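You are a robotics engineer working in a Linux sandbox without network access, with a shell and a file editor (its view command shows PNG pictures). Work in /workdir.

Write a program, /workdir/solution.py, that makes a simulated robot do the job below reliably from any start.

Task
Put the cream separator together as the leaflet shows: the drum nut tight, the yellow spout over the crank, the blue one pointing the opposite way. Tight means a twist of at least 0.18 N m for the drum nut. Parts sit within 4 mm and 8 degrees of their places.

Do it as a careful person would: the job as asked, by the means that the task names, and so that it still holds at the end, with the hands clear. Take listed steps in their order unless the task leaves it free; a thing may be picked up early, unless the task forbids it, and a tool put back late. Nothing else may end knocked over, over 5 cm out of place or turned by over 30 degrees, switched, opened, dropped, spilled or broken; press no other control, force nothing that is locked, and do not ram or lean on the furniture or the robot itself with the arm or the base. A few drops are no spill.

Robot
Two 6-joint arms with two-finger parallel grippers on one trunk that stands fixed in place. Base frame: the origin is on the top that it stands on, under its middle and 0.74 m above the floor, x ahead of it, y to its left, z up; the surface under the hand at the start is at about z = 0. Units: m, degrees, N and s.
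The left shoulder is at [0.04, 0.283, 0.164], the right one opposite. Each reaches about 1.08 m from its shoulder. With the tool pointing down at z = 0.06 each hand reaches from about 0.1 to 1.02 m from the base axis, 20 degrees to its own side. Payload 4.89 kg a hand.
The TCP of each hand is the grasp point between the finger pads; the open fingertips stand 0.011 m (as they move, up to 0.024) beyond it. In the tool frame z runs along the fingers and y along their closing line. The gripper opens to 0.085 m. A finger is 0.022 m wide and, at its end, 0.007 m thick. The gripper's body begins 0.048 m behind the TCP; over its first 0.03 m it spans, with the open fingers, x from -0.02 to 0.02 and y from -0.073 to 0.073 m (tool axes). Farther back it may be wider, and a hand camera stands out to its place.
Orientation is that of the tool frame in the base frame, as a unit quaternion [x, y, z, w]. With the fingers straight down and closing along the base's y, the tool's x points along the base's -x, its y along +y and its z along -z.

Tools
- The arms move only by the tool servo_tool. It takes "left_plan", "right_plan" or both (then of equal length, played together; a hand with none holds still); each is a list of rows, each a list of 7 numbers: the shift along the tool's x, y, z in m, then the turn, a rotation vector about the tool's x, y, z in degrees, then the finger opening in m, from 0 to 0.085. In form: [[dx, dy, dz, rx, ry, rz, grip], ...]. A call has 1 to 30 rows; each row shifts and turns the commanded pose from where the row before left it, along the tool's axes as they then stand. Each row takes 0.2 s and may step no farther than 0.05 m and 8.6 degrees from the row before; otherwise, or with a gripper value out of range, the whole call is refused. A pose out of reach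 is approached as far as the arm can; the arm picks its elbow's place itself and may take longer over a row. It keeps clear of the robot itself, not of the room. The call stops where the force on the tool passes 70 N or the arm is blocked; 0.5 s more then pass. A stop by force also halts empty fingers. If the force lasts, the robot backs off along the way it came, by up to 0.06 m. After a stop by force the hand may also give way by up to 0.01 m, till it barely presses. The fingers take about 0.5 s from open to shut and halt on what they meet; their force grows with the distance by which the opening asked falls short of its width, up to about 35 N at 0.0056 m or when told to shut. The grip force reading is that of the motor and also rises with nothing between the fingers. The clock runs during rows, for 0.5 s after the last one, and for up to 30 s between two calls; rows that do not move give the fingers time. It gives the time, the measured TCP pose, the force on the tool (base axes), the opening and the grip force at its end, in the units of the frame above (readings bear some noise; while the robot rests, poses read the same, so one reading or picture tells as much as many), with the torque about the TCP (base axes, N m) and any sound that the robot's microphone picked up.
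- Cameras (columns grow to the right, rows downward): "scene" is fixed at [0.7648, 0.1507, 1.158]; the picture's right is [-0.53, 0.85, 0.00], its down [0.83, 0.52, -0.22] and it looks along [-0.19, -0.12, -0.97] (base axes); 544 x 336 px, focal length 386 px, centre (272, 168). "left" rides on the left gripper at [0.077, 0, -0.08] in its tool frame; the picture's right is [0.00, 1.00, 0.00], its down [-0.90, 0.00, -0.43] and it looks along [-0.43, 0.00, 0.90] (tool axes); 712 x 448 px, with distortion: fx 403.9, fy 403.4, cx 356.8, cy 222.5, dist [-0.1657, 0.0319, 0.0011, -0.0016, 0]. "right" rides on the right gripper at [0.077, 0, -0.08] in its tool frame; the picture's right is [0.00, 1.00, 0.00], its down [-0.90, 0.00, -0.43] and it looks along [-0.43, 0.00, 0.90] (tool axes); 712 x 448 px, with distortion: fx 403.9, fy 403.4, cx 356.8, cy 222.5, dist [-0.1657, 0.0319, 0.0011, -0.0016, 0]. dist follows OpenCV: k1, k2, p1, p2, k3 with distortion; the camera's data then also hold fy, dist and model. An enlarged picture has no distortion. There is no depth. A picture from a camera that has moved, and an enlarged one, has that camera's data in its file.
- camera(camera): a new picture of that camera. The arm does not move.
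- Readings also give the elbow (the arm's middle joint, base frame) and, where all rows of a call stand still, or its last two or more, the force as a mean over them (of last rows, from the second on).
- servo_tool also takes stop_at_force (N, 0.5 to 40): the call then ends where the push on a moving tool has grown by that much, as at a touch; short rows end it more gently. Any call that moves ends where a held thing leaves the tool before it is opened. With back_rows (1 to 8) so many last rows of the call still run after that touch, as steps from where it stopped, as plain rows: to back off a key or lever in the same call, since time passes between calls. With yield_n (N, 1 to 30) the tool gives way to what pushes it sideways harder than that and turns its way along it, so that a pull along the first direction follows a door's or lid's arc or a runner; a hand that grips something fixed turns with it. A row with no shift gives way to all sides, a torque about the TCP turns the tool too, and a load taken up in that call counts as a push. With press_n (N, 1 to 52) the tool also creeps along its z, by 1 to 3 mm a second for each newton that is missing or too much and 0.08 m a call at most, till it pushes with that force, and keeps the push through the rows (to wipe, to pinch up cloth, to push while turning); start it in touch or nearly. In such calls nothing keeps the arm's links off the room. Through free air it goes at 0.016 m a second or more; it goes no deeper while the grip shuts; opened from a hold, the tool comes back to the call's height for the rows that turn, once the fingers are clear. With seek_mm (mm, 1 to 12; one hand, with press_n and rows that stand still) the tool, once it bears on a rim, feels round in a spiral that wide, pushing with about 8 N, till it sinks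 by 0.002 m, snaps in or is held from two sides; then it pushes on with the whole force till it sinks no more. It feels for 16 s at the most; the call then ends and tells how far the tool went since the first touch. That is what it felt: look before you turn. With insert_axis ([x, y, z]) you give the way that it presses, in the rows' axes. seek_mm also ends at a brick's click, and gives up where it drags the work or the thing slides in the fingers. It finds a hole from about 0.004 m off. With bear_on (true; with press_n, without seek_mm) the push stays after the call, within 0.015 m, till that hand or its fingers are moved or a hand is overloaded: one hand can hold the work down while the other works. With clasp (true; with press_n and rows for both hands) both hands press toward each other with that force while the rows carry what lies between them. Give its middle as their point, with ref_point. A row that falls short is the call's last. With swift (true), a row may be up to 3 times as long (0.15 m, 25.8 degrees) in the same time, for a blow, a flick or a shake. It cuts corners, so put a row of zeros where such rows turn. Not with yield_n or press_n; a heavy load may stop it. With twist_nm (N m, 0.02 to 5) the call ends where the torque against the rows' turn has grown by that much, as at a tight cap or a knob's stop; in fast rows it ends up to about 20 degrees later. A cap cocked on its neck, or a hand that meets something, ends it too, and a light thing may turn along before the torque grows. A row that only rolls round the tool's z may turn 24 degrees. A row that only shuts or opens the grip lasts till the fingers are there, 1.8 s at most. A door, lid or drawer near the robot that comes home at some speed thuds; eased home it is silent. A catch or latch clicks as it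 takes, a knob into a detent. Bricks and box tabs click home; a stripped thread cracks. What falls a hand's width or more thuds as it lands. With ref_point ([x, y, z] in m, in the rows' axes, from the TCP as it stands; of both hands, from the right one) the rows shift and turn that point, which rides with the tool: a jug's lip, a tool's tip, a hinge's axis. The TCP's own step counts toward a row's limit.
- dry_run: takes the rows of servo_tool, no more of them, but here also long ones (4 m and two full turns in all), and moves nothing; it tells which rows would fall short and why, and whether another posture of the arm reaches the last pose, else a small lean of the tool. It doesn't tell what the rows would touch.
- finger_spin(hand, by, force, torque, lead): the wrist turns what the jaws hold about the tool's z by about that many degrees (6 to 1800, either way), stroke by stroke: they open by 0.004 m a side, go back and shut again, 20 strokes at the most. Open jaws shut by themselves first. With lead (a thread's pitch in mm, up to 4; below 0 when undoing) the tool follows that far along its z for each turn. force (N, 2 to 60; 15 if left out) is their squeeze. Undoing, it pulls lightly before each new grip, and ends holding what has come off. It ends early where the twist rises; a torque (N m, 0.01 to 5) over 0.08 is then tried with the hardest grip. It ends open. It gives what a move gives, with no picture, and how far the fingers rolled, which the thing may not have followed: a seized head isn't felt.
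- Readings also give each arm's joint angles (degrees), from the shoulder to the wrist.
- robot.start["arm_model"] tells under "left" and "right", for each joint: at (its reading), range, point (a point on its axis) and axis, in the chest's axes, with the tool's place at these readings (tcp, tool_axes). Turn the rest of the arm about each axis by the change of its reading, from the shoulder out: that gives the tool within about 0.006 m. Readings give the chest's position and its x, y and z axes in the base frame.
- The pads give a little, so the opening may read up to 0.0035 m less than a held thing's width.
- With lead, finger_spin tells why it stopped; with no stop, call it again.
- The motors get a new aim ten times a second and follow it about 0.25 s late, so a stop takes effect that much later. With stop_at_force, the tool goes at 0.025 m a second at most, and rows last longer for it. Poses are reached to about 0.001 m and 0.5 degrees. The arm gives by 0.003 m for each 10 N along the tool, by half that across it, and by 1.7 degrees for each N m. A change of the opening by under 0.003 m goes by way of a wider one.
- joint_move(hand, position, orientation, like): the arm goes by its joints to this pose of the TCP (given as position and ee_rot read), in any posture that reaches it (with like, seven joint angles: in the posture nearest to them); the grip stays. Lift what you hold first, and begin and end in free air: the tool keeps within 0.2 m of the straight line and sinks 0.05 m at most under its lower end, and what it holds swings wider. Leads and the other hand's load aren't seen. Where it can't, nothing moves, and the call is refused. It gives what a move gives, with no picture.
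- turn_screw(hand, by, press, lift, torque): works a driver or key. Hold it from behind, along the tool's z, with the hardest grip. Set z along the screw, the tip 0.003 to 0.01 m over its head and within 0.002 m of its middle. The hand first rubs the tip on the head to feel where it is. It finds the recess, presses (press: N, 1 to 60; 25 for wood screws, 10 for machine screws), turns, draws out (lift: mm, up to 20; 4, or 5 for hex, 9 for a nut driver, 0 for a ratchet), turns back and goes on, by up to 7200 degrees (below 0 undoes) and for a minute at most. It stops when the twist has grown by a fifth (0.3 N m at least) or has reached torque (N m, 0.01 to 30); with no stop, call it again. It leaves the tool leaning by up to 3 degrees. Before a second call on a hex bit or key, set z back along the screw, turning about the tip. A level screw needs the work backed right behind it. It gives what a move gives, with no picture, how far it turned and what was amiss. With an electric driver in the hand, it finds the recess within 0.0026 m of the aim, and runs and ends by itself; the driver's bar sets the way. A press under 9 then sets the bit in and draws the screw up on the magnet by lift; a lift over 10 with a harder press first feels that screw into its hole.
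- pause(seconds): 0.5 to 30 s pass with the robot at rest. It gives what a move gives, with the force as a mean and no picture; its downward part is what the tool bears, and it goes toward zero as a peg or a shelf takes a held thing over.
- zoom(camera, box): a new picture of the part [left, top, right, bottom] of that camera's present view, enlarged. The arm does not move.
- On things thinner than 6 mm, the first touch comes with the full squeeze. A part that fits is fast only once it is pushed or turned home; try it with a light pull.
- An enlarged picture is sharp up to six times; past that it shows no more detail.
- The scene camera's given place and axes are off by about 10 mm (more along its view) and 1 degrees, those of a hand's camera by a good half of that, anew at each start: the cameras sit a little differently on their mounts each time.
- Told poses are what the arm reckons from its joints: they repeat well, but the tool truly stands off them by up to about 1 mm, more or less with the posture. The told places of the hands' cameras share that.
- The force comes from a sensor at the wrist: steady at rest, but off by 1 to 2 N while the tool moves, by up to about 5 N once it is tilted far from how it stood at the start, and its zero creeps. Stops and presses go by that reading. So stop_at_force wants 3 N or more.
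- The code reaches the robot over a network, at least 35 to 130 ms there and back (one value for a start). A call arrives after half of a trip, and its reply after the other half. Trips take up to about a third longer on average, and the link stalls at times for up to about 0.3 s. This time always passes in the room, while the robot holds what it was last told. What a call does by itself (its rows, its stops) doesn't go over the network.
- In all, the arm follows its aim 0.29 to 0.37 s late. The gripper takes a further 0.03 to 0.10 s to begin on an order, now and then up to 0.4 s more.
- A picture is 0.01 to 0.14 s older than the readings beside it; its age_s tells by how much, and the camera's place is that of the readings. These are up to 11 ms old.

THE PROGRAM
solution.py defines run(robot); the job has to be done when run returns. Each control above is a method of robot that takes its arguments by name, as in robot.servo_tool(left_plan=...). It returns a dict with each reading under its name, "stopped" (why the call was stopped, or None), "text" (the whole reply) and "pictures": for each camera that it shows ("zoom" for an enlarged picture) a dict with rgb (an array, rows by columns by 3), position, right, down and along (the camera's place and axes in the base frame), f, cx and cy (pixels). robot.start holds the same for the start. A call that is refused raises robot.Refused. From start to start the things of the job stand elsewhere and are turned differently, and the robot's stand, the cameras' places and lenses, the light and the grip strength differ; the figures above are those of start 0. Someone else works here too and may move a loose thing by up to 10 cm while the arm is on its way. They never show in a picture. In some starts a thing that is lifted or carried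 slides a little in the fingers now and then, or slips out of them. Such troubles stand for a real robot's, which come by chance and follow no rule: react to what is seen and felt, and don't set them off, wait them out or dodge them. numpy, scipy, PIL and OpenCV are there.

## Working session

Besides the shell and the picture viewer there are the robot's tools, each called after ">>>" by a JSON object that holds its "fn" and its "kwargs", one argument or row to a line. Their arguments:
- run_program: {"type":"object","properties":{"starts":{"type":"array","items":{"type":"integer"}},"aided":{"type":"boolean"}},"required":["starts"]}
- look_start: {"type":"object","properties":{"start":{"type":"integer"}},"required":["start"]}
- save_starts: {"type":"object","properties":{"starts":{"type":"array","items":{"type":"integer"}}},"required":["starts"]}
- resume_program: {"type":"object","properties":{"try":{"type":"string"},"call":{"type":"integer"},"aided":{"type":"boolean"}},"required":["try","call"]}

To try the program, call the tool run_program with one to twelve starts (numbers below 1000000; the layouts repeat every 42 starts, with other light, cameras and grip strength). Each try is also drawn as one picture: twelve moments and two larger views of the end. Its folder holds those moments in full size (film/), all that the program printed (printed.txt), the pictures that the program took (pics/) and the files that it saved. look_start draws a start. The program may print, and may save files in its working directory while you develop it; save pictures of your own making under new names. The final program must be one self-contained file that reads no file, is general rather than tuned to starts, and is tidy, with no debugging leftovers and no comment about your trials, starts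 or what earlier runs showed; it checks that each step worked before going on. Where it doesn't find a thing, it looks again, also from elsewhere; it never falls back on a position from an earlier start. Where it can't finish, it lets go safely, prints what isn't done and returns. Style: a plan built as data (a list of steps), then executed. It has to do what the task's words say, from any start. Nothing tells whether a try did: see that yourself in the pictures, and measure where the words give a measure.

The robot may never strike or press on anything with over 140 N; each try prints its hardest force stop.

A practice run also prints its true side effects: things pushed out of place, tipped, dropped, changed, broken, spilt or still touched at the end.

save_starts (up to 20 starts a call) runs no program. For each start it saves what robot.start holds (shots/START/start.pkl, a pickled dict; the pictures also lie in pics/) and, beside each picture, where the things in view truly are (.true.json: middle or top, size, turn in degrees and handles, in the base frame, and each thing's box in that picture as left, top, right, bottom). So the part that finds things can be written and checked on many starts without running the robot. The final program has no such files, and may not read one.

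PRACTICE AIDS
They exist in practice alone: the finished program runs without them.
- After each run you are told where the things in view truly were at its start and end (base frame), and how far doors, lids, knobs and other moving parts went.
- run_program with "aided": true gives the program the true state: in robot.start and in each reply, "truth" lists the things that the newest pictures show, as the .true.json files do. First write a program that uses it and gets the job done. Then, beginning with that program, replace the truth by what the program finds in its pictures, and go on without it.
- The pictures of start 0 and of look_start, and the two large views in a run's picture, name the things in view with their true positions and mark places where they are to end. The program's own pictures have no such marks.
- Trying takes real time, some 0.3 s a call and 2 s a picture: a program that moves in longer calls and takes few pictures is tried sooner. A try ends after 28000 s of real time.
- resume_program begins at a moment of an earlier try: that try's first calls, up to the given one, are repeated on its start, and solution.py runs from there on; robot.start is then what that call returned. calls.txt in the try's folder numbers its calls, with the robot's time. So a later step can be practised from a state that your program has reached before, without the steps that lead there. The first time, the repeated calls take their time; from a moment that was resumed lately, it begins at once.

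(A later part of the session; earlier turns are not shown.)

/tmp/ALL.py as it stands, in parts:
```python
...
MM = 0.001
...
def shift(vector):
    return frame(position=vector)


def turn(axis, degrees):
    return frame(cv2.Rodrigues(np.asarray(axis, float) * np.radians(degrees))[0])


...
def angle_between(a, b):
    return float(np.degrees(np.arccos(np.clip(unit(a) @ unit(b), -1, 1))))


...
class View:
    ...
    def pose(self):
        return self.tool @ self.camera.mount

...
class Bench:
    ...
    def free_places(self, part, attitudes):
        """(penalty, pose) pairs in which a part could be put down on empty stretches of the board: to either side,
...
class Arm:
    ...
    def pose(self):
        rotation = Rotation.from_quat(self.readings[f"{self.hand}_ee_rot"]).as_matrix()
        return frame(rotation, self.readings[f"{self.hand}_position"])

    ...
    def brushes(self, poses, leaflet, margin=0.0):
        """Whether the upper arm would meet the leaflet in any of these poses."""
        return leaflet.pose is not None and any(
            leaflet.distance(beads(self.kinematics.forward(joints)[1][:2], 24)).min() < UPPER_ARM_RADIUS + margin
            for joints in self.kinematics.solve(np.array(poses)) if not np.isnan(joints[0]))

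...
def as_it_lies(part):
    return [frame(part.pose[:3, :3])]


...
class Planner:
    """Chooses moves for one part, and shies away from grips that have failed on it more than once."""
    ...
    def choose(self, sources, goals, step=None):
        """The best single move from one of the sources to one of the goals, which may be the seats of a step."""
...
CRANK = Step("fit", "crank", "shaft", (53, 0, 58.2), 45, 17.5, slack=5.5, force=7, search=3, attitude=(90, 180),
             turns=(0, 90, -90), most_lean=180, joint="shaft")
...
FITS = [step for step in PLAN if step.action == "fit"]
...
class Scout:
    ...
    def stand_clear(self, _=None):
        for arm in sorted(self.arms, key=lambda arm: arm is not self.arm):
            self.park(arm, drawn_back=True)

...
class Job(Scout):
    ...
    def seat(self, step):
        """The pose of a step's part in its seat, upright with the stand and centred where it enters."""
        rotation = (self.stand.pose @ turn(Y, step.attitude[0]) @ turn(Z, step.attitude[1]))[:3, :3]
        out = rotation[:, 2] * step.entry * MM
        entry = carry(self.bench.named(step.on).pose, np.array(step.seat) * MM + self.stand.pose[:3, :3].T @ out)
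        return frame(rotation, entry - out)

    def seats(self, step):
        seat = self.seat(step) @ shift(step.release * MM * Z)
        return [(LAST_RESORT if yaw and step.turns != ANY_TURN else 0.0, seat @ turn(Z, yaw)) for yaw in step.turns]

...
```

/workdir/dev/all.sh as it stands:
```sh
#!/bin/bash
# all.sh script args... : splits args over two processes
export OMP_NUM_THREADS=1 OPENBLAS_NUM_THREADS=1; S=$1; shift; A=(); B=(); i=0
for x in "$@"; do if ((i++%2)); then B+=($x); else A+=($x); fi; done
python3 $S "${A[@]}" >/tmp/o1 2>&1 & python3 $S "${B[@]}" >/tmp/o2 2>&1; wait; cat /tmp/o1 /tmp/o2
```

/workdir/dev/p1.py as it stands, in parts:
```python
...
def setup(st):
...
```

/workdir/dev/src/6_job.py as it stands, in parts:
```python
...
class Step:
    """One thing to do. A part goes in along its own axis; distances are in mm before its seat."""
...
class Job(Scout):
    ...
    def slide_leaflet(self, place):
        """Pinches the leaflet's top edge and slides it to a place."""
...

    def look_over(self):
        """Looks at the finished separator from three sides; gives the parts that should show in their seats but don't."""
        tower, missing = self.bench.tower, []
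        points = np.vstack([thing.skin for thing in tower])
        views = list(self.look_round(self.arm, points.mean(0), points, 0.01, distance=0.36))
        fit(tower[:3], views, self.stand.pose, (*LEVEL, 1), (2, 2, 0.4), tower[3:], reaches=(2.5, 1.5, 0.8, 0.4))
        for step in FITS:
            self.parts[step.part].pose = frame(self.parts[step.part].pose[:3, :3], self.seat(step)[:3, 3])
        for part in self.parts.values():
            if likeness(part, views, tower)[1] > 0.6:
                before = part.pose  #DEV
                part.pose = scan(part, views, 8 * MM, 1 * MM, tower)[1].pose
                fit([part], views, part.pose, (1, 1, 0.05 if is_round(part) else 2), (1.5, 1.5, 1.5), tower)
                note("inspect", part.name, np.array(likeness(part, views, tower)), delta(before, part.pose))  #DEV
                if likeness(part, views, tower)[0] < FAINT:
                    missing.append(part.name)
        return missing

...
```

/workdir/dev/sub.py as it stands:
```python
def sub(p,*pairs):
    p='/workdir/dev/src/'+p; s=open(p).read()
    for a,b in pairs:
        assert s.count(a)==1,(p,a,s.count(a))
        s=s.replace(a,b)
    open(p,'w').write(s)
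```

```bash
cd /workdir; sed -n '/def place_for_leaflet/,/^    def [a-z]/p' solution.py; sed -n '/^class Pathfinder/,/def route/p' solution.py;  sed -n '/    def outline/,/def strain/p' solution.py; grep -n "def travel" -A28 solution.py; grep -n "def things" -A8 solution.py
```

```text
    def place_for_leaflet(self, aside):
        """Square to the robot, this far aside of its middle and as far ahead as there is room to slide it."""
        others = np.vstack([thing.skin for thing in (self.board, *self.things(but=self.leaflet))])
        room = lambda pose: self.leaflet.at(pose).distance(others).min()
        for ahead in np.arange(0.40, 0.26, -0.01):
            place = shift([ahead, aside, 0])
            way = [between(self.leaflet.pose, place, share) for share in np.linspace(0, 1, 8)]
            if room(place) > 0.035 and all(room(pose) > min(0.015, room(way[0]) - 2 * MM) for pose in way):
                return place
        return shift([self.leaflet.pose[0, 3], aside, 0])


# ---------------------------------------------------------------- the arm

WIDE_OPEN = 0.085
TOUCH, LIGHT_TOUCH = 5.0, 4.0
HOVER = 0.06
CROSS_OVER = 0.22
SWEEP_HEIGHT = 0.105
FOREARM_RADIUS, UPPER_ARM_RADIUS, SHOULDER_RADIUS = 0.058, 0.057, 0.093


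class Kinematics:
    """Closed-form kinematics of one arm with its elbow up; the right arm is the left one's mirror image."""

    def __init__(self, hand, model, chest):
        self.mirror = np.diag([1.0, 1.0 if hand == "left" else -1.0, 1.0, 1.0])
        points = carry(self.mirror, np.array(model["point"]) + chest)
        tcp = carry(self.mirror, np.array(model["tcp"]) + chest)
        across = heading(90 - model["at"][0])
        in_plane = lambda v: np.linalg.norm(v - across * (v @ across))
        self.base = points[0]
        self.upper, self.fore = in_plane(points[3] - points[1]), in_plane(points[4] - points[3])
        self.shoulder_side, self.elbow_side, self.wrist_side = ((points[[1, 3, 5]] - self.base) @ across)
        roll_axis = carry(self.mirror, model["axis"][5])
        self.wrist = abs((tcp - points[5]) @ roll_axis)
        self.tool = np.linalg.norm(np.cross(tcp - points[5], roll_axis))
        self.limits = np.delete(np.array(model["range"]), 2, 0)

    def forward(self, q):
class Pathfinder:
    """Finds clear ways for an arm with a certain opening and load; `but` is a thing that won't be in the way."""
    arm: Arm
    gap: float
    load: Thing = None
    but: Thing = None
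    mind_leaflet: bool = True

    def room(self, pose):
        return self.arm.room(pose, self.gap, self.load, self.but)

    def clear(self, poses, margin):
        return (all(self.room(pose) > margin for pose in poses)
                and not (self.mind_leaflet and self.arm.brushes(poses, self.arm.bench.leaflet)))

    def margin_at(self, pose):
        return np.clip(self.room(pose) - 2 * MM, -4 * MM, 6 * MM)

    def swing(self, a, b):
        kinematics = self.arm.kinematics
        first, last = kinematics.solve(a), kinematics.solve(b)
        return lambda share: kinematics.forward(first + share * (last - first))[0]

    def ways_out(self, pose, floor, open_margin):
        """Ways from a pose into the open, each as a corner at or beside it and the poses straight above that."""
        margin, outline = self.margin_at(pose), self.arm.outline(self.gap, self.load)
        directions = [-pose[:3, 2], *(heading(azimuth, 20) for azimuth in range(0, 360, 45))]
        for aside in [0 * Z] + [length * direction for length in (0.05, 0.11) for direction in directions]:
            corner = shift(aside) @ pose
            if self.clear(paced(straight(pose, corner), 0.015), margin):
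                column = (shift(rise * Z) @ corner for rise in np.arange(0, 0.6 - corner[2, 3], 0.025))
                column = [above for above in takewhile(lambda above: self.clear([above], margin), column)
                          if carry(above, outline)[:, 2].min() > floor and self.room(above) > open_margin]
                if column:
                    yield corner, column

    def route(self, start, goal):
    def outline(self, eye):
        """Edge samples (point, tangent, weight) that are not hidden by the shape itself."""
        edges = [self.edges, *(self._rounded_contour(eye) if self.rounding else ())]
        local = eye - self.axis
        away, bearing = max(np.hypot(*local[:2]), 1e-6), np.arctan2(local[1], local[0])
        for (r0, z0), (r1, z1) in zip(self.profile, self.profile[1:]):
            if z1 - z0 > 4 * MM and abs(cosine := (r0 + (r1 - r0) * (local[2] - z0) / (z1 - z0)) / away) < 1:
                for a in (bearing - np.arccos(cosine), bearing + np.arccos(cosine)):
                    ends = [self.axis + [r * np.cos(a), r * np.sin(a), z] for r, z in ((r0, z0), (r1, z1))]
                    seen = np.sin(np.radians(angle_between(ends[1] - ends[0], eye - ends[0])))
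                    edges.append(self._line(*ends, 0.6 * seen, 2.5 * MM))
        edges = np.vstack(edges)
        return edges[~self.hides(edges[:, :3], eye)]


def spout_shape():
    slope = turn_about([0.055, 0, 0.027], Y, 6)
    corner = lambda *point: carry(slope, np.array(point) * MM) / MM
    lines = [(corner(57, side * y, z), corner(125, side * y, z), weight)
             for side in (-1, 1) for y, z, weight in ((11, 33, 1.0), (8, 33, 0.5), (11, 20.6, 0.7))]
    return Shape([(34, 6), (45, 6), (45, 0), (49, 0), (51, 2), (51, 5), (56, 5), (56, 38), (52, 38), (52, 10.5),
                  (37.3, 10.5), (37.3, 18), (34, 18)],
                 [(56, 38, 1), (52, 38, 1), (37.3, 18, 0.7), (34, 18, 0.7), (56, 5, 0.5), (34, 6, 0.3)],
                 [box((54, 125), ys, (20.4, top), slope) for ys, top in (((-11, 11), 23), ((-11, -8), 33.3), ((8, 11), 33.3))],
                 lines)


def crank_shape():
    lines = square(9.4, 0) + square(5.5, 0, 0.5) + [((x, y, 0), (x, y, 18), 1) for x, y in product((-9.4, 9.4), repeat=2)]
    lines += [((-7.7, -7.8, 24), (-7.7, 7.8, 24), 1)]
    return Shape([(0, 24), (5.8, 24), (9.2, 35), (9.2, 56), (6, 62), (0, 62)], [(6, 62, 1)],
                 [box((-9.4, 9.4), (-9.4, 9.4), (0, 18)), box((-9.2, 46.9), (-9.3, 9.3), (18, 24))], lines,
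                 axis=(38, 0), spacing=1.5 * MM, rounding=1.8 * MM)


def shaft_shape():
    section = lambda x, half: [(x, y * half, 58.2 + z * half) for y, z in ((1, 1), (-1, 1), (-1, -1), (1, -1))]
    lines = loop(section(68.5, 5)) + loop(section(70, 3.5), 0.7) + list(zip(section(54, 5), section(68.5, 5), [0.8] * 4))
    return Shape(boxes=[box((40, 53), (-12, 12), (46, 70)), box((53, 68.7), (-5, 5), (53.2, 63.2))], lines=lines, spacing=1.2 * MM)


def drum_base_shape():
    upright = [((x, y, 0), (x, y, 16), 1) for x, y in product((-13, 13), repeat=2)]
    return Shape([(0, 16), (29, 16), (29, 23.8), (28.3, 24.5), (7, 24.5), (7, 66), (6, 67), (6, 80), (5, 81), (0, 81)],
                 [(28.6, 24.3, 1), (29, 16.3, 0.5), (5, 81, 1), (7, 66, 0.4), (7, 24.5, 0.4)],
                 [box((-13, 13), (-13, 13), (0, 16))], square(13, 0) + square(7.5, 0, 0.7) + upright)


SHAPES = {
    "stand": Shape([(0, 0), (68, 0), (68, 8.5), (42, 16), (42, 84), (56, 94), (56, 106.2), (52, 106.2), (52, 101), (0, 101)],
                   [(55.9, 106.2, 1), (51.85, 106.2, 1), (56, 94, 0.4), (68, 8.5, 0.3)]),
    "spindle": Shape(boxes=[box((-6, 6), (-6, 6), (101, 112.3))], lines=square(4.65, 113.5) + square(6, 112, 0.5)),
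    "shaft": shaft_shape(),
    "drum base": drum_base_shape(),
    "disc": Shape([(22, 0), (24, 0), (24, 5), (7.75, 18), (7.75, 13)], [(24, 5, 1), (7.75, 18, 1), (24, 0, 0.5)]),
    "hood": Shape([(26, 0), (29, 0), (29, 22.5), (13, 38), (13, 44), (7.75, 44), (7.75, 37), (26, 21)],
                  [(29, 22.5, 0.8), (13, 44, 1), (7.75, 44, 1.5), (29, 0, 0.4), (13, 38, 0.4)]),
    "nut": Shape([(6.2, 0), (12.8, 0), (13.8, 1), (13.8, 13), (12.8, 14), (6.2, 14)],
                 [(6.2, 14, 1), (13.7, 13, 1), (13.7, 1, 1), (6.2, 0, 1)], spacing=1.5 * MM),
    "spout": spout_shape(),
    "chamber": Shape([(0, 21), (45, 21), (45, 0), (49, 0), (51, 2), (51, 5), (56, 5), (56, 56), (52, 56), (52, 25.5),
                      (23.4, 25.5), (23.4, 39.5), (21.6, 39.5), (20.2, 38.3), (20.2, 25.5), (0, 25.5)],
                     [(56, 56, 1), (52, 56, 1), (23.4, 39.5, 1), (20.2, 38.3, 0.6), (3.75, 25.5, 1), (56, 5, 0.4)]),
    "float": Shape([(0, 0), (17, 0), (19, 2), (19, 10), (17, 12), (7, 12), (7, 27), (6, 28), (0, 28)],
                   [(18.9, 10, 1), (18.9, 2, 1), (17, 12, 0.4), (7, 27, 0.6), (6, 28, 0.4)], spacing=2 * MM),
    "bowl": Shape([(0, 3), (45, 3), (45, 0), (49, 0), (51, 2), (51, 5), (56, 5), (69.5, 36), (69.5, 60), (70, 62),
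                   (68.3, 64), (66, 62), (66, 39), (53, 9), (0, 7)],
                  [(70.2, 62, 1), (66.3, 62, 1), (4.75, 7, 1), (69.5, 36, 0.3)]),
    "crank": crank_shape(),
}
PEG = Shape([(0, 0), (9.5, 0), (9.5, 16), (5.5, 16), (5.5, 24), (0, 24)], [(9.5, 16, 1), (5.5, 24, 1)])
PEG_LIFT = 5 * MM
LEAFLET_LEAN = turn(Y, -30)
LEAFLET = Shape(boxes=[box((-3, 0), (-210, 210), (0, 304), LEAFLET_LEAN), box((-193, -3), (-210, 210), (0, 3))],
                lines=loop([(-1, 210, 2), (-152, 210, 263.3), (-152, -210, 263.3), (-1, -210, 2)])
                + loop([(-4, 210, 3), (-193, 210, 3), (-193, -210, 3), (-4, -210, 3)], 0.5)[:3], spacing=10 * MM)
BOARD_HALF = np.array([165, 410]) * MM
BOARD_TOP = 14 * MM
BOARD = Shape(boxes=[box((-165, 165), (-410, 410), (0, 14))], spacing=15 * MM,
              lines=loop([(165, 410, 14), (-165, 410, 14), (-165, -410, 14), (165, -410, 14)]))
HOUSING = Shape(boxes=[box((66, 100), (-20, 20), (-115, -78)), box((-53, 66), (-25, 25), (-122, -80))])


def fingertip(gap):
    """How far the fingertips stand beyond the TCP; they swing forward on their links as they close."""
    return np.sqrt(0.0571 ** 2 - (gap / 2 - 0.0055) ** 2) - 0.0327


def gripper_boxes(gap):
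    inner, tip = gap / 2 / MM, fingertip(gap) / MM
    boxes = [box((-20, 20), (-73, 73), (-80, -48))]
    for side in (-1, 1):
        across = lambda near, far: (side * near, side * far)
        boxes += [box((-11, 11), across(inner, inner + 7.2), (tip - 38, tip)),
                  box((-7.5, 7.5), across(inner + 7, inner + 13.5), (tip - 40, tip - 6.5)),
                  box((-19, 19), across(inner, inner + 33), (tip - 54, tip - 39)),
                  box((-19.5, 19.5), across(max(inner - 12, 0), min(inner + 52, 75)), (-50, tip - 52))]
    return boxes


@lru_cache(maxsize=None)
def gripper_at(millimetres):
    return Shape(boxes=gripper_boxes(millimetres * MM))


def gripper_shape(gap):
    return gripper_at(round(gap / MM))


# ---------------------------------------------------------------- seeing

CAMERA_MOUNT = shift([0.0769, 0, -0.0803]) @ turn(Y, -25.5) @ turn(Z, 90)
LEVEL = (0.001, 0.001)      # how unsure the tilt is of what stands flat


@dataclass(eq=False)
class Thing:
    """Something on the bench. While its pose is unknown, `hints` are (promise, point) pairs of where to look."""
    name: str
    shape: Shape
    pose: np.ndarray = None
    hints: list = field(default_factory=list)

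    @property
    def kind(self):
        return next((kind for kind, shape in SHAPES.items() if shape is self.shape), None)

    @property
    def middle(self):
        return carry(self.pose, self.shape.middle)

    @property
    def skin(self):
        return carry(self.pose, self.shape.skin)

    def at(self, pose):
        return Thing(self.name, self.shape, pose)

    def turned(self, axis, degrees, about=None):
        return self.at(turn_about(self.middle if about is None else about, axis, degrees) @ self.pose)

    def distance(self, points):
        return self.shape.distance(carry(inverse(self.pose), points))

    def overlaps(self, other):
        if np.linalg.norm(self.middle - other.middle) > self.shape.radius + other.shape.radius:
            return False
        concentric = self.shape is not PEG and np.linalg.norm(self.middle - other.middle) < 0.012
        return bool(concentric or (self.distance(other.skin) < -0.5 * MM).mean() > 0.04)

    def hides(self, points, eye):
        back = inverse(self.pose)
        return self.shape.hides(carry(back, points), carry(back, eye))


@dataclass(eq=False)
class Camera:
    """Where a hand's camera sits in the tool's frame."""
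    mount: np.ndarray = field(default_factory=CAMERA_MOUNT.copy)


def edge_field(image):
    """Per pixel the direction of the edge as (cos, sin) of twice its angle, fading where it is faint."""
    across, down = (cv2.Sobel(image, -1, *order, scale=1 / 8) for order in ((1, 0), (0, 1)))
    cosine, sine = (across ** 2 - down ** 2).sum(2), (2 * across * down).sum(2)
    strength = np.hypot(cosine, sine)
    scale = strength + np.float32(np.clip(6 * np.median(strength), 0.009 ** 2, 0.03 ** 2))
    return cv2.GaussianBlur(np.dstack([cosine / scale, sine / scale, np.ones_like(scale)]), (0, 0), 0.8)


class View:
    """One undistorted picture of a hand camera."""

    def __init__(self, picture, camera, tcp, gap, load=None):
        left, _, right = np.linalg.svd(np.stack([picture[axis] for axis in ("right", "down", "along")], 1))
        self.tool = frame(left @ right @ CAMERA_MOUNT[:3, :3].T, tcp)
        self.camera, self.rgb = camera, picture["rgb"]
        self.in_front = [Thing("fingers", gripper_shape(gap), self.tool), *([load.at(self.tool @ load.pose)] if load else [])]
        self.focal, self.centre = picture["f"], np.array([picture["cx"], picture["cy"]]) - 0.5
        self.image = cv2.GaussianBlur(np.sqrt(self.rgb / np.float32(255) + 0.01), (0, 0), 0.9)
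        self.fields, level = [], self.image
        for _ in range(4):
            self.fields.append(edge_field(level))
            level = cv2.pyrDown(level)

    @property
    def pose(self):
        return self.tool @ self.camera.mount

    def project(self, points):
        local = carry(inverse(self.pose), points)
        return local[..., :2] / np.maximum(local[..., 2:], 0.01) * self.focal + self.centre

    def shows(self, points, margin=0.0):
        """Which points lie in the picture, or within a margin (m) of it."""
        pixels = self.project(points)
        slack = (margin * self.scale(points) - 3)[..., None]
        return ((pixels > -slack) & (pixels < np.array(self.rgb.shape[1::-1]) + slack)).all(-1)

    def scale(self, points):
        return self.focal / np.maximum((points - self.pose[:3, 3]) @ self.pose[:3, 2], 0.01)

    def sight(self, thing, others=(), margin=0.0):
        """A thing's edges as this picture would show them: points, pixels, normals and weights that sum to
        the share of the outline that is in view."""
        eye = self.pose[:3, 3]
        edges = thing.shape.outline(carry(inverse(thing.pose), eye))
        points, weights = carry(thing.pose, edges[:, :3]), edges[:, 6] / edges[:, 6].sum()
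        keep = self.shows(points, margin)
        for other in (*self.in_front, *others):
            if other.name != thing.name and keep.any():
                keep[keep] = ~other.hides(points[keep], eye)
        points, tangents = points[keep], edges[keep, 3:6] @ thing.pose[:3, :3].T
        pixels = self.project(points)
        along = unit(self.project(points + 0.1 * MM * tangents) - pixels)
        return points, pixels, along[:, ::-1] * [-1, 1], weights[keep]
< truncated lines 294-626 >
...best.pose) > 90
            part.pose = best.turned(best.pose[:3, 0], 180 * either_way_up).pose
        else:
            part.hints += [(promise, guess.middle) for promise, guess in found if promise > FAINT]
        return score > enough

    def recheck(self, views):
        """Searches anew for the loose parts that should show in the pictures but don't."""
        for part in self.loose:
            if (known := part.pose) is not None:
                score, shown = likeness(part, views, self.things(but=part))
                if score < FAINT and shown > 0.6:
                    part.pose = None
                    if not self.search(part, views, [usual_for(part)], known[:3, 3], CERTAIN):
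                        part.pose = known

    def line_up_tower(self, views):
        """Refits the separator as a whole to pictures from several sides."""
        fit(self.tower, views, self.tower[0].pose, (*LEVEL, 1), (2, 2, 0.4), reaches=(2.5, 1.5, 0.8, 0.4))

    def search_tower(self, part, seat, views):
        """Looks for a part in its seat or caught anywhere near it."""
        others, found, guesses = self.things(), [], []
        seated = scan(part.at(seat), views, 3 * MM, 1 * MM, others, axes=(X, Y, Z))[1]
        blanked = [view.without(others) for view in views]
        leans = [(0, 0), *product((12, 25, 42, 65, 90, 135), range(0, 360, 45)), (180, 0)]
        for (lean, toward), yaw in product(leans, [0] if is_round(part) else range(-24, 25, 12)):
            if lean < 30 or part.shape.radius < 0.06:
                guess = part.at(shift(0.035 * seat[:3, 2]) @ seat @ turn(Z, yaw)).turned(heading(toward), lean)
                guesses.append(scan(guess, blanked, 0.045, 3 * MM, others, axes=(X, Y, Z)))
        for _, guess in [(1.0, seated), *sorted(guesses, key=lambda pair: -pair[0])[:8]]:
            fit([guess], views, guess.pose @ shift(guess.shape.middle), (6, 6, 0.05 if is_round(part) else 6), (3, 3, 3),
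                others, reaches=(3, 2.5, 2, 1.2, 0.7, 0.4))
            taken = any(other.shape is part.shape and np.linalg.norm(other.middle - guess.middle) < 3 * MM for other in others)
            if not taken and -4 * MM < min(other.distance(guess.skin).min() for other in self.tower) < 4 * MM:
                found.append((certainty(guess, views if guess is seated else blanked, others, 1.2), guess))
        return self.accept(part, found)

    def find_board(self, views):
        """Finds the board, first roughly by where the wood turns redder but no darker, then by its edges."""
        cell, side = 5 * MM, 321
        cells = lattice(cell * (side // 2), cell) + [0.55, 0, BOARD_TOP]
        colours = np.full(cells.shape, np.nan)
        for view in views:
            colours[view.shows(cells)] = np.log(view.colours(cells))
        index = lambda offsets: np.round(offsets[:, :2] / cell).astype(int) @ [1, side]
        places, trials = index(lattice(0.2, cell)) + len(cells) // 2, []
        for yaw in range(-8, 9, 2):
            rim, along = (carry(turn(Z, yaw), BOARD.edges[:, i:i + 3]) for i in (0, 3))
            inner, outer = (colours[places[:, None] + index(rim + way * np.cross(Z, along))] for way in (0.008, -0.008))
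            red, green, _ = (inner - outer).T
            scores = ((np.abs(red) < 0.2) * ((np.abs(red - green - 0.18) < 0.11) * 1 - (red < green))).sum(0)
            trials.append((scores.max(), shift(cells[places[scores.argmax()]] * [1, 1, 0]) @ turn(Z, yaw)))
        rough = self.board.at(max(trials, key=lambda trial: trial[0])[1])
        guesses = [rough.turned(Z, yaw) for yaw in (-1, 0, 1)]
        self.board = best_of(guesses, views, 0.009, 3 * MM, self.tower)
        fit([self.board], views, self.board.pose, (*LEVEL, 1), (4, 4, 0.2), self.tower, reaches=(5, 3.5, 2, 1))

    def find_leaflet(self, views):
        """Looks for the leaflet before the robot; notes where it is and tells whether it was found."""
        found = []
        for ahead, aside in product((0.26, 0.38), np.arange(-0.24, 0.25, 0.12)):
            guesses = [self.leaflet.at(shift([ahead, aside, 0]) @ turn(Z, yaw)) for yaw in range(-30, 31, 2)]
            guess = best_of(guesses, views, 0.064, 4 * MM)
            fit([guess], views, guess.pose, (*LEVEL, 2), (4, 4, 0.2), reaches=(5, 3.5, 2))
            found.append((likeness(guess, views, rough=True)[0], guess.pose))
        score, pose = max(found, key=lambda pair: pair[0])
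        if score > 0.35:
            self.leaflet.pose = pose
        return score > 0.35

    def place_for_leaflet(self, aside):
        """Square to the robot, this far aside of its middle and as far ahead as there is room to slide it."""
        others = np.vstack([thing.skin for thing in (self.board, *self.things(but=self.leaflet))])
        room = lambda pose: self.leaflet.at(pose).distance(others).min()
        for ahead in np.arange(0.40, 0.26, -0.01):
            place = shift([ahead, aside, 0])
            way = [between(self.leaflet.pose, place, share) for share in np.linspace(0, 1, 8)]
            if room(place) > 0.035 and all(room(pose) > min(0.015, room(way[0]) - 2 * MM) for pose in way):
                return place
        return shift([self.leaflet.pose[0, 3], aside, 0])


# ---------------------------------------------------------------- the arm

WIDE_OPEN = 0.085
TOUCH, LIGHT_TOUCH = 5.0, 4.0
HOVER = 0.06
CROSS_OVER = 0.22
SWEEP_HEIGHT = 0.105
FOREARM_RADIUS, UPPER_ARM_RADIUS, SHOULDER_RADIUS = 0.058, 0.057, 0.093


class Kinematics:
    """Closed-form kinematics of one arm with its elbow up; the right arm is the left one's mirror image."""

    def __init__(self, hand, model, chest):
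        self.mirror = np.diag([1.0, 1.0 if hand == "left" else -1.0, 1.0, 1.0])
        points = carry(self.mirror, np.array(model["point"]) + chest)
        tcp = carry(self.mirror, np.array(model["tcp"]) + chest)
        across = heading(90 - model["at"][0])
        in_plane = lambda v: np.linalg.norm(v - across * (v @ across))
        self.base = points[0]
        self.upper, self.fore = in_plane(points[3] - points[1]), in_plane(points[4] - points[3])
        self.shoulder_side, self.elbow_side, self.wrist_side = ((points[[1, 3, 5]] - self.base) @ across)
        roll_axis = carry(self.mirror, model["axis"][5])
        self.wrist = abs((tcp - points[5]) @ roll_axis)
        self.tool = np.linalg.norm(np.cross(tcp - points[5], roll_axis))
        self.limits = np.delete(np.array(model["range"]), 2, 0)

    def forward(self, q):
        """The tool's pose and the line of the arm's links, from the shoulder to the wrist."""
        across = heading(90 - q[0])
        lean = lambda degrees: heading(-q[0], 90 - degrees)
        elbow = self.base + self.upper * lean(q[1])
        bend = elbow + self.fore * lean(q[1] + q[2])
        roll_axis = lean(q[1] + q[2] - q[3] + 90)
        wrist = bend + self.wrist_side * across + self.wrist * roll_axis
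        tool = frame(np.stack([roll_axis, across, np.cross(roll_axis, across)], 1), wrist)
        tool = tool @ turn(X, q[4] - 90) @ turn(Z, q[5]) @ DOWN @ shift(self.tool * Z)
        links = [self.base + self.shoulder_side * across, elbow + self.shoulder_side * across,
                 elbow + self.elbow_side * across, bend + self.elbow_side * across,
                 bend + self.wrist_side * across, wrist]
        return self.mirror @ tool @ self.mirror, carry(self.mirror, links)

    def solve(self, poses):
        """Joint angles for one or many poses; NaN where there are none well away from limits and singular postures."""
        dot = lambda a, b: (a * b).sum(-1)
        poses = self.mirror @ poses @ self.mirror
        sideways, pointing = poses[..., :3, 0], poses[..., :3, 2]
        wrist = poses[..., :3, 3] - self.tool * pointing - self.base
        spread = np.maximum(np.hypot(wrist[..., 0], wrist[..., 1]), abs(self.wrist_side))
        pan = np.arctan2(wrist[..., 1], wrist[..., 0]) - np.arcsin(self.wrist_side / spread)
        ahead, across = (np.cos(angle)[..., None] * X + np.sin(angle)[..., None] * Y for angle in (pan, pan + np.pi / 2))
        roll = np.arccos(np.clip(-dot(pointing, across), -1, 1))
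        roll_axis = unit(np.cross(pointing, across))
        bend = wrist - self.wrist * roll_axis
        cosine = (dot(bend, ahead) ** 2 + bend[..., 2] ** 2 - self.upper ** 2 - self.fore ** 2) / (2 * self.upper * self.fore)
        elbow = np.arccos(np.clip(cosine, -1, 1))
        lift = np.arctan2(dot(bend, ahead), bend[..., 2]) - np.arctan2(self.fore * np.sin(elbow), self.upper + self.fore * cosine)
        pitch, lowest = lift + elbow + np.arctan2(roll_axis[..., 2], dot(roll_axis, ahead)), np.radians(self.limits[3, 0])
        spin = np.arctan2(dot(sideways, np.cross(pointing, roll_axis)), -dot(sideways, roll_axis))
        q = np.degrees(np.stack([-pan, lift, elbow, (pitch - lowest) % (2 * np.pi) + lowest, roll, spin], -1))
        sound = (spread > 1.5 * abs(self.wrist_side)) & (-0.93 < cosine) & (cosine < 0.975)
        sound &= (14 < q[..., 4]) & (q[..., 4] < 146)
        sound &= ((q > self.limits[:, 0] + 4) & (q < self.limits[:, 1] - 4)).all(-1)
        return np.where(sound[..., None], q, np.nan)

    def meets_shoulder(self, points, links):
        """Whether any of the points is too near the shoulder joint, which runs from the base to the first link."""
        base = carry(self.mirror, self.base)
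        share = np.clip((points - base) @ (links[0] - base) / self.shoulder_side ** 2, 0, 1)
        return np.linalg.norm(points - base - np.outer(share, links[0] - base), axis=1).min() < SHOULDER_RADIUS


def straight(a, b):
    return lambda share: between(a, b, share)


def paced(curve, pace=0.046, turn_pace=8.2):
    """Poses along a curve, no farther apart than the paces, with a gentle start and end."""
    ticks = np.linspace(0, 1, 25)
    poses = [curve(tick) for tick in ticks]
    steps = [inverse(a) @ b for a, b in zip(poses, poses[1:])]
    effort = np.cumsum([0] + [max(np.linalg.norm(step[:3, 3]) / pace, np.linalg.norm(rotation_vector(step)) / turn_pace)
                              for step in steps])
    if effort[-1] < 0.25:
        return poses[-1:]
    count = np.arange(1, int(effort[-1]) + 4)
    speed = np.minimum(np.minimum(count, count[::-1]), 3)
    return [curve(tick) for tick in np.interp(np.cumsum(speed) / speed.sum() * effort[-1], effort, ticks)]


def beads(corners, count, overhang=0.0):
    """Points along the links between corners, each link beginning an overhang before its corner."""
    return np.vstack([np.linspace(a - overhang * unit(b - a), b, count) for a, b in zip(corners, corners[1:])])


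class Arm:
    """One arm with its gripper and camera. `load` is what it holds, posed in the tool's frame."""

    def __init__(self, robot, hand, readings, bench):
        self.robot, self.hand, self.readings, self.bench = robot, hand, readings, bench
        self.side = 1 if hand == "left" else -1
        self.kinematics = Kinematics(hand, readings["arm_model"][hand], np.array(readings["chest position"]))
        self.lens, self.camera = readings["pictures"][hand], Camera()
        self.opening = self.spread = WIDE_OPEN
        self.load, self.least_gap = None, 0.0

    @property
    def pose(self):
        rotation = Rotation.from_quat(self.readings[f"{self.hand}_ee_rot"]).as_matrix()
        return frame(rotation, self.readings[f"{self.hand}_position"])

    @property
    def gap(self):
        return float(np.clip(self.readings[f"{self.hand}_finger_gap"], 0, WIDE_OPEN))

    def outline(self, gap, load):
        return np.vstack([gripper_shape(gap).skin, HOUSING.skin, *([load.skin] if load else [])])

    def room(self, pose, gap, load=None, but=None):
        """How far the hand, its load and the forearm stay from everything on the bench; -1 if out of reach."""
        joints = self.kinematics.solve(pose)
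        if np.isnan(joints[0]) or self.side * pose[1, 3] < -CROSS_OVER:
            return -1.0
        links = self.kinematics.forward(joints)[1]
        hand, forearm = carry(pose, self.outline(gap, load)), beads([*links[2:], carry(pose, -0.135 * Z)], 12, 0.025)
        if self.kinematics.meets_shoulder(hand[::7], links):
            return -1.0
        return min(self.bench.clearance(hand, but), self.bench.clearance(forearm, but, 2 * FOREARM_RADIUS) - FOREARM_RADIUS)

    def brushes(self, poses, leaflet, margin=0.0):
        """Whether the upper arm would meet the leaflet in any of these poses."""
        return leaflet.pose is not None and any(
            leaflet.distance(beads(self.kinematics.forward(joints)[1][:2], 24)).min() < UPPER_ARM_RADIUS + margin
            for joints in self.kinematics.solve(np.array(poses)) if not np.isnan(joints[0]))

    def fits(self, pose, gap, margin):
        return Pathfinder(self, gap, self.load).clear([pose], margin)

    def strain(self, poses):
1016:    def travel(self, goal, opening=None):
1017-        """Goes to a goal over everything in between, opening the fingers to a new width on the way."""
1018-        gap = self.gap if opening is None else max(self.gap, opening)
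1019-        if not (legs := Pathfinder(self, gap, self.load).route(self.pose, goal)):
1020-            raise Setback(f"the {self.hand} arm has no clear way")
1021-        self.opening = self.opening if opening is None else opening
1022-        self.run_along(legs)
1023-
1024-    def escape(self, goal):
1025-        """From a posture that no route leads out of: feels its way up, then goes to a goal by its joints."""
1026-        self.feel(shift(max(0.0, 0.4 - self.pose[2, 3]) * Z) @ self.pose)
1027-        self.call("joint_move", hand=self.hand, position=goal[:3, 3].tolist(),
1028-                  orientation=Rotation.from_matrix(goal[:3, :3]).as_quat().tolist(),
1029-                  like=np.insert(self.kinematics.solve(goal), 2, 0.0).tolist())
1030-
1031-    def withdraw(self):
1032-        self.move(self.pose @ shift(-HOVER * Z), pace=0.02)
1033-
1034-    def set_fingers(self, opening):
1035-        self.opening = opening
1036-        self.call("servo_tool", **{f"{self.hand}_plan": [[0, 0, 0, 0, 0, 0, opening]]})
1037-
1038-    def grip(self, part, width):
1039-        self.spread = self.opening
1040-        self.set_fingers(0.0)
1041-        if abs(self.gap - width) > min(3 * MM, 0.6 * width):
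1042-            raise Setback(f"the fingers closed to {self.gap / MM:.0f} mm on the {part.name}")
1043-        self.load, self.least_gap = part.at(inverse(self.pose) @ part.pose), max(self.gap - 5 * MM, self.gap / 2)
1044-
627:    def things(self, but=None):
628-        return [t for t in (*self.fixtures, *self.tower, *self.loose) if t is not but and t.pose is not None]
629-
630-    def named(self, name):
631-        return next(thing for thing in self.tower if thing.name == name)
632-
633-    def inset(self, points):
634-        """How far points lie within the board's edge."""
635-        return (BOARD_HALF - np.abs(carry(inverse(self.board.pose), points)[..., :2])).min(-1)
```

```bash
cd /workdir; cat > dev/p37.py <<'P'
import sys
src=open('/workdir/dev/p1b.py').read()
pre,post=src.split("Job=Sim\n")
exec(pre)
Job=Sim
for arg in sys.argv[1:]:
    st=int(arg.split(':')[0]); job=s=setup(st); job.o=''; t0=time.time(); home=job.leaflet_home=job.bench.leaflet.pose
    if ':' in arg:
        job.stand.pose=shift(job.stand.pose[:3,3])@turn(Z,float(arg.split(':')[1]))
        for t in job.bench.tower: t.pose=job.stand.pose
    job.stand_clear(0)
    for step in FITS[:-1]:
        p=job.parts[step.part]; p.pose=job.seat(step)
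        if p in job.bench.loose: job.bench.loose.remove(p)
        job.bench.tower.append(p)
    part=job.parts['crank']; planner=Planner(job.arms,job.bench,part); o=''
    places=job.bench.free_places(part,as_it_lies(part))
    for ahead in (0.37,0.33,0.29):
        o+='\n   %.2f'%ahead
        for aside in (-0.1,0,0.1):
            job.bench.leaflet.pose=shift([ahead,aside,0])
            m=planner.choose(places,job.seats(CRANK),CRANK)
            o+=' | '+('none      ' if not m.arm else '%s%.1f %s'%(m.arm.hand[0],m.cost,'BRUSH' if m.arm.brushes(m.poses,job.bench.leaflet,5*MM) else 'ok   '))
    print(arg,'stand',job.stand.pose[:2,3].round(2),'home',home[:2,3].round(2),o,'%.0fs'%(time.time()-t0),flush=True)
P
time timeout 300 dev/all.sh dev/p37.py 35 0:180 3:170 1:-170 12:180 14:165
```

```text
35 stand [ 0.55 -0.03] home [ 0.35 -0.16] 
   0.37 | none       | none       | none      
   0.33 | r3.1 ok    | r3.1 ok    | none      
   0.29 | r3.1 BRUSH | r3.1 BRUSH | r3.1 BRUSH 10s
3:170 stand [0.54 0.05] home [0.34 0.1 ] 
   0.37 | l3.3 ok    | l3.3 ok    | l3.3 BRUSH
   0.33 | l3.3 ok    | l3.3 ok    | l4.0 BRUSH
   0.29 | l3.3 ok    | l3.3 ok    | l4.0 BRUSH 18s
12:180 stand [0.54 0.01] home [0.34 0.  ] 
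   0.37 | l3.9 ok    | l3.9 ok    | l3.9 ok   
   0.33 | r3.2 BRUSH | l3.9 ok    | l4.6 BRUSH
   0.29 | r3.8 BRUSH | r3.7 BRUSH | r3.9 BRUSH 26s
0:180 stand [ 0.5  -0.06] home [ 0.31 -0.12] 
   0.37 | none       | none       | none      
   0.33 | none       | none       | none      
   0.29 | r3.7 BRUSH | r3.0 ok    | none       10s
1:-170 stand [ 0.43 -0.03] home [ 0.31 -0.14] 
   0.37 | none       | none       | none      
   0.33 | none       | none       | none      
   0.29 | none       | none       | none       9s
14:165 stand [ 0.5  -0.04] home [ 0.33 -0.06] 
   0.37 | l3.4 ok    | l3.4 ok    | l3.4 ok   
   0.33 | l3.4 ok    | l3.4 ok    | l4.1 BRUSH
   0.29 | l3.4 ok    | l3.4 ok    | l4.2 BRUSH 21s
real	0m54.424s
user	1m34.985s
sys	0m0.074s
```

```bash
cd /workdir; python - <<'P'
exec(open('dev/sub.py').read())
sub('6_job.py',('''    def look_over(self):
''','''    def clear_shaft(self, _):
        """Where the shaft faces the leaflet, slides that back so far that the hand has room and the upper arm as well."""
        leaflet, crank = self.bench.leaflet, self.parts["crank"]
        if self.leaflet_home is None or crank.pose is None or angle_between(self.stand.pose[:3, 0], -X) > 60:
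            return
        planner, now = Planner(self.arms, self.bench, crank), leaflet.pose
        for place in (now, *(shift([*spot, 0]) for spot in product((0.35, 0.32, 0.29), (0, -0.06, 0.06)))):
            leaflet.pose = place
            move = planner.choose([(0.0, crank.pose)], self.seats(CRANK), CRANK)
            roomy, leaflet.pose = move.arm and not move.arm.brushes(move.poses, leaflet, 0.012), now
            if roomy:
                return self.slide_leaflet(place)

    def look_over(self):
'''),('''    CRANK,
''','''    Step("clear_shaft"),
    CRANK,
'''))
P
grep -n "class Step" -A32 dev/src/6_job.py | head -50; time timeout 400 dev/all.sh dev/p36.py 35 0:180 3:170 1:-170 12:180 32:-150 33:140 34:185
```

```text
7:class Step:
8-    """One thing to do. A part goes in along its own axis; distances are in mm before its seat."""
9-    action: str
10-    part: str = ""
11-    on: str = ""                # the part that carries it
12-    seat: tuple = (0, 0, 0)     # in the frame of that part
13-    start: float = 0            # from here it is aimed and goes in straight
14-    entry: float = 0            # here it can first touch
15-    release: float = 0          # here it is let go, if the fingers can't follow it all the way
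16-    slack: float = 3.2          # it may stop this much earlier
17-    force: float = TOUCH
18-    search: float = 1.5         # this far aside its seat is felt for
19-    attitude: tuple = (0, 0)    # its turns about the stand's y and then its own z
20-    turns: tuple = ANY_TURN     # the turns in which it fits, the leaflet's first
21-    most_lean: float = 50       # of the fingers against its axis
22-    joint: str = "plain"
23-
24-    @property
25-    def shape(self):
26-        return next(shape for kind, shape in SHAPES.items() if kind in self.part)
27-
28-    def __str__(self):
29-        return f"{self.action.replace('_', ' ')} {self.part}".strip()
30-
31-
32-CRANK = Step("fit", "crank", "shaft", (53, 0, 58.2), 45, 17.5, slack=5.5, force=7, search=3, attitude=(90, 180),
33-             turns=(0, 90, -90), most_lean=180, joint="shaft")
34-PLAN = [
35-    Step("survey"),
36-    Step("make_room"),
37-    Step("fit", "drum base", "stand", (0, 0, 99.5), 45, 14, most_lean=0, joint="square"),
38-    *[Step("fit", f"disc {n + 1}", "drum base", (0, 0, 24 + 4.7 * n), 95 - 5 * n, 43.5 - 5 * n, release=2.5)
39-      for n in range(4)],
Setback: the right arm has no clear way.
35 stand [ 0.55 -0.03]  LEAF(0.30,0.08) crank:r3.3 d[-0.  -0.9 -0.3] up0.0 z0.0 @[ 0.52 -0.26] | @[ 0.52 -0.26] | LEAF(0.37,0.00) crank:r3.1 d[-0.  -1.  -0.2] up1.0 z0.0 FAIL fit crank RuntimeError('setback') 23s
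3:170 stand [0.54 0.05]  LEAF(0.37,-0.08) crank:l2.2 d[-0.  -0.9 -0.5] up0.0 z0.0 @[0.49 0.21] | LEAF(0.37,-0.08) @[0.49 0.21] | crank:l3.3 d[-0.  -1.   0.2] up1.0 z0.0 @[0.48 0.06] | 11s
12:180 stand [0.54 0.01]  LEAF(0.37,-0.08) crank:l2.3 d[-0.  -0.9 -0.3] up0.0 z0.0 @[0.58 0.24] | LEAF(0.37,-0.08) @[0.58 0.24] | crank:l3.9 d[-0.  -0.9  0.3] up1.0 z0.0 @[0.48 0.01] | 8s
33:140 stand [ 0.49 -0.04]  LEAF(0.36,-0.04) crank:l1.2 d[-0. -1.  0.] up0.0 z0.0 @[0.53 0.23] | LEAF(0.36,-0.04) @[0.53 0.23] | crank:l2.9 d[-0. -1.  0.] up1.0 z0.0 @[ 0.45 -0.  ] | 8s
0:180 stand [ 0.5  -0.06]  LEAF(0.33,0.08) crank:r2.1 d[-0.  -0.9 -0.5] up0.0 z0.0 @[ 0.41 -0.35] | LEAF(0.29,0.00) @[ 0.41 -0.35] | crank:r3.0 d[-0.  -1.  -0.2] up1.0 z0.0 @[ 0.44 -0.06] | 18s
Setback: no hand can get hold of the crank.
1:-170 stand [ 0.43 -0.03]  crank:r0.8 d[-0. -1. -0.] up0.0 z0.0 @[ 0.46 -0.28] | @[ 0.46 -0.28] | >crank:r3.7 d[-0.  -1.  -0.2] up0.5 z0.8 FAIL fit crank RuntimeError('setback') 24s
32:-150 stand [ 0.54 -0.11]  LEAF(0.29,0.12) >crank:r7.1 d[-0.  -0.9 -0.5] up0.0 z0.0 LEAF(0.31,-0.04) crank:l4.2 d[-0.  -0.6 -0.8] up-0.4 z0.9 @[0.51 0.23] | LEAF(0.31,-0.04) @[0.51 0.23] | >crank:l10.3 d[ 0.2 -0.1 -1. ] up-0.4 z0.9 LEAF(0.36,0.04) >crank:r9.1 d[ 0.   0.8 -0.6] up0.0 z0.0 crank:r2.8 d[ 0.  1. -0.] up1.0 z0.0 @[ 0.5  -0.14] | 152s
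34:185 stand [ 0.53 -0.03]  LEAF(0.36,0.08) crank:r2.2 d[-0.  -0.9 -0.3] up0.0 z0.0 @[ 0.51 -0.25] | @[ 0.51 -0.25] | >crank:r10.9 d[-0.  -0.9 -0.5] up-0.4 z0.9 >crank:r7.4 d[ 0.   0.6 -0.8] up0.0 z0.0 crank:r3.5 d[0.  1.  0.2] up1.0 z0.0 @[ 0.48 -0.03] | 66s
real	4m21.958s
user	5m11.259s
sys	0m0.124s
```

```bash
cd /workdir; cat > dev/p38.py <<'P'
import sys
src=open('/workdir/dev/p1b.py').read()
pre,post=src.split("Job=Sim\n")
exec(pre)
Job=Sim
for arg in sys.argv[1:]:
    st=int(arg.split(':')[0]); job=s=setup(st); job.o=''; t0=time.time(); home=job.leaflet_home=job.bench.leaflet.pose
    if ':' in arg:
        job.stand.pose=shift(job.stand.pose[:3,3])@turn(Z,float(arg.split(':')[1]))
        for t in job.bench.tower: t.pose=job.stand.pose
    job.stand_clear(0)
    for step in FITS[:-1]:
        p=job.parts[step.part]; p.pose=job.seat(step)
        if p in job.bench.loose: job.bench.loose.remove(p)
        job.bench.tower.append(p)
    part=job.parts['crank']; planner=Planner(job.arms,job.bench,part); o=''
    part.pose=shift(np.array([0.52,-0.26,0])-part.pose[:3,3]*[1,1,0])@part.pose
    L=job.bench.leaflet
    for ahead in (0.36,0.35,0.34,0.33,0.32,0.31):
        o+='\n   %.2f'%ahead
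        for aside in (-0.06,0,0.06):
            L.pose=shift([ahead,aside,0])
            m=planner.choose([(0,part.pose)],job.seats(CRANK),CRANK)
            o+=' | '+('none      ' if not m.arm else '%s%.1f %4d'%(m.arm.hand[0],m.cost,max([k for k in range(-20,40,2) if not m.arm.brushes(m.poses,L,k*MM)],default=-99)))
    print(arg,'stand',job.stand.pose[:2,3].round(2),'home',home[:2,3].round(2),o,'%.0fs'%(time.time()-t0),flush=True)
P
time timeout 200 dev/all.sh dev/p38.py 35 34:185
```

```text
35 stand [ 0.55 -0.03] home [ 0.35 -0.16] 
   0.36 | none       | none       | none      
   0.35 | r3.4   28 | none       | none      
   0.34 | r3.4   22 | none       | none      
   0.33 | r3.4   16 | r3.4   16 | none      
   0.32 | r3.4   10 | r3.4   10 | r3.4   10
   0.31 | r3.4    2 | r3.4    2 | r3.4    2 18s
34:185 stand [ 0.53 -0.03] home [ 0.33 -0.12] 
   0.36 | none       | none       | none      
   0.35 | none       | none       | none      
   0.34 | none       | none       | none      
   0.33 | r3.3   22 | none       | none      
   0.32 | r3.3   14 | none       | none      
   0.31 | r3.3    4 | r3.3   16 | none       18s
real	0m18.155s
user	0m35.685s
sys	0m0.113s
```

```bash
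cd /workdir; python - <<'P'
exec(open('dev/sub.py').read())
sub('6_job.py',('''        for place in (now, *(shift([*spot, 0]) for spot in product((0.35, 0.32, 0.29), (0, -0.06, 0.06)))):
''','''        for place in (now, *(shift([*spot, 0]) for spot in product(np.arange(0.35, 0.275, -0.01), (-0.06, 0, 0.06)))):
'''),('''leaflet, 0.012), now''','''leaflet, 9 * MM), now'''))
P
time timeout 200 dev/all.sh dev/p36.py 35 34:185 0:180 33:-160
```

```text
Setback: the right arm has no clear way.
35 stand [ 0.55 -0.03]  LEAF(0.30,0.08) crank:r3.3 d[-0.  -0.9 -0.3] up0.0 z0.0 @[ 0.52 -0.26] | @[ 0.52 -0.26] | LEAF(0.37,0.00) crank:r3.1 d[-0.  -1.  -0.2] up1.0 z0.0 FAIL fit crank RuntimeError('setback') 36s
0:180 stand [ 0.5  -0.06]  LEAF(0.33,0.08) crank:r2.1 d[-0.  -0.9 -0.5] up0.0 z0.0 @[ 0.41 -0.35] | LEAF(0.31,-0.06) @[ 0.41 -0.35] | crank:r3.0 d[-0.  -1.  -0.2] up1.0 z0.0 @[ 0.44 -0.06] | 23s
34:185 stand [ 0.53 -0.03]  LEAF(0.36,0.08) crank:r2.2 d[-0.  -0.9 -0.3] up0.0 z0.0 @[ 0.51 -0.25] | @[ 0.51 -0.25] | >crank:r10.9 d[-0.  -0.9 -0.5] up-0.4 z0.9 >crank:r7.4 d[ 0.   0.6 -0.8] up0.0 z0.0 crank:r3.5 d[0.  1.  0.2] up1.0 z0.0 @[ 0.48 -0.03] | 85s
33:-160 stand [ 0.49 -0.04]  crank:r0.1 d[-0. -1.  0.] up0.0 z0.0 @[ 0.49 -0.37] | @[ 0.49 -0.37] | >crank:r11.3 d[-0.  -0.6 -0.8] up-0.4 z0.9 >crank:r7.2 d[ 0.   0.6 -0.8] up0.0 z0.0 crank:r3.1 d[0.  1.  0.2] up1.0 z0.0 @[ 0.44 -0.05] | 85s
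real	2m51.313s
user	3m49.313s
sys	0m0.127s
```

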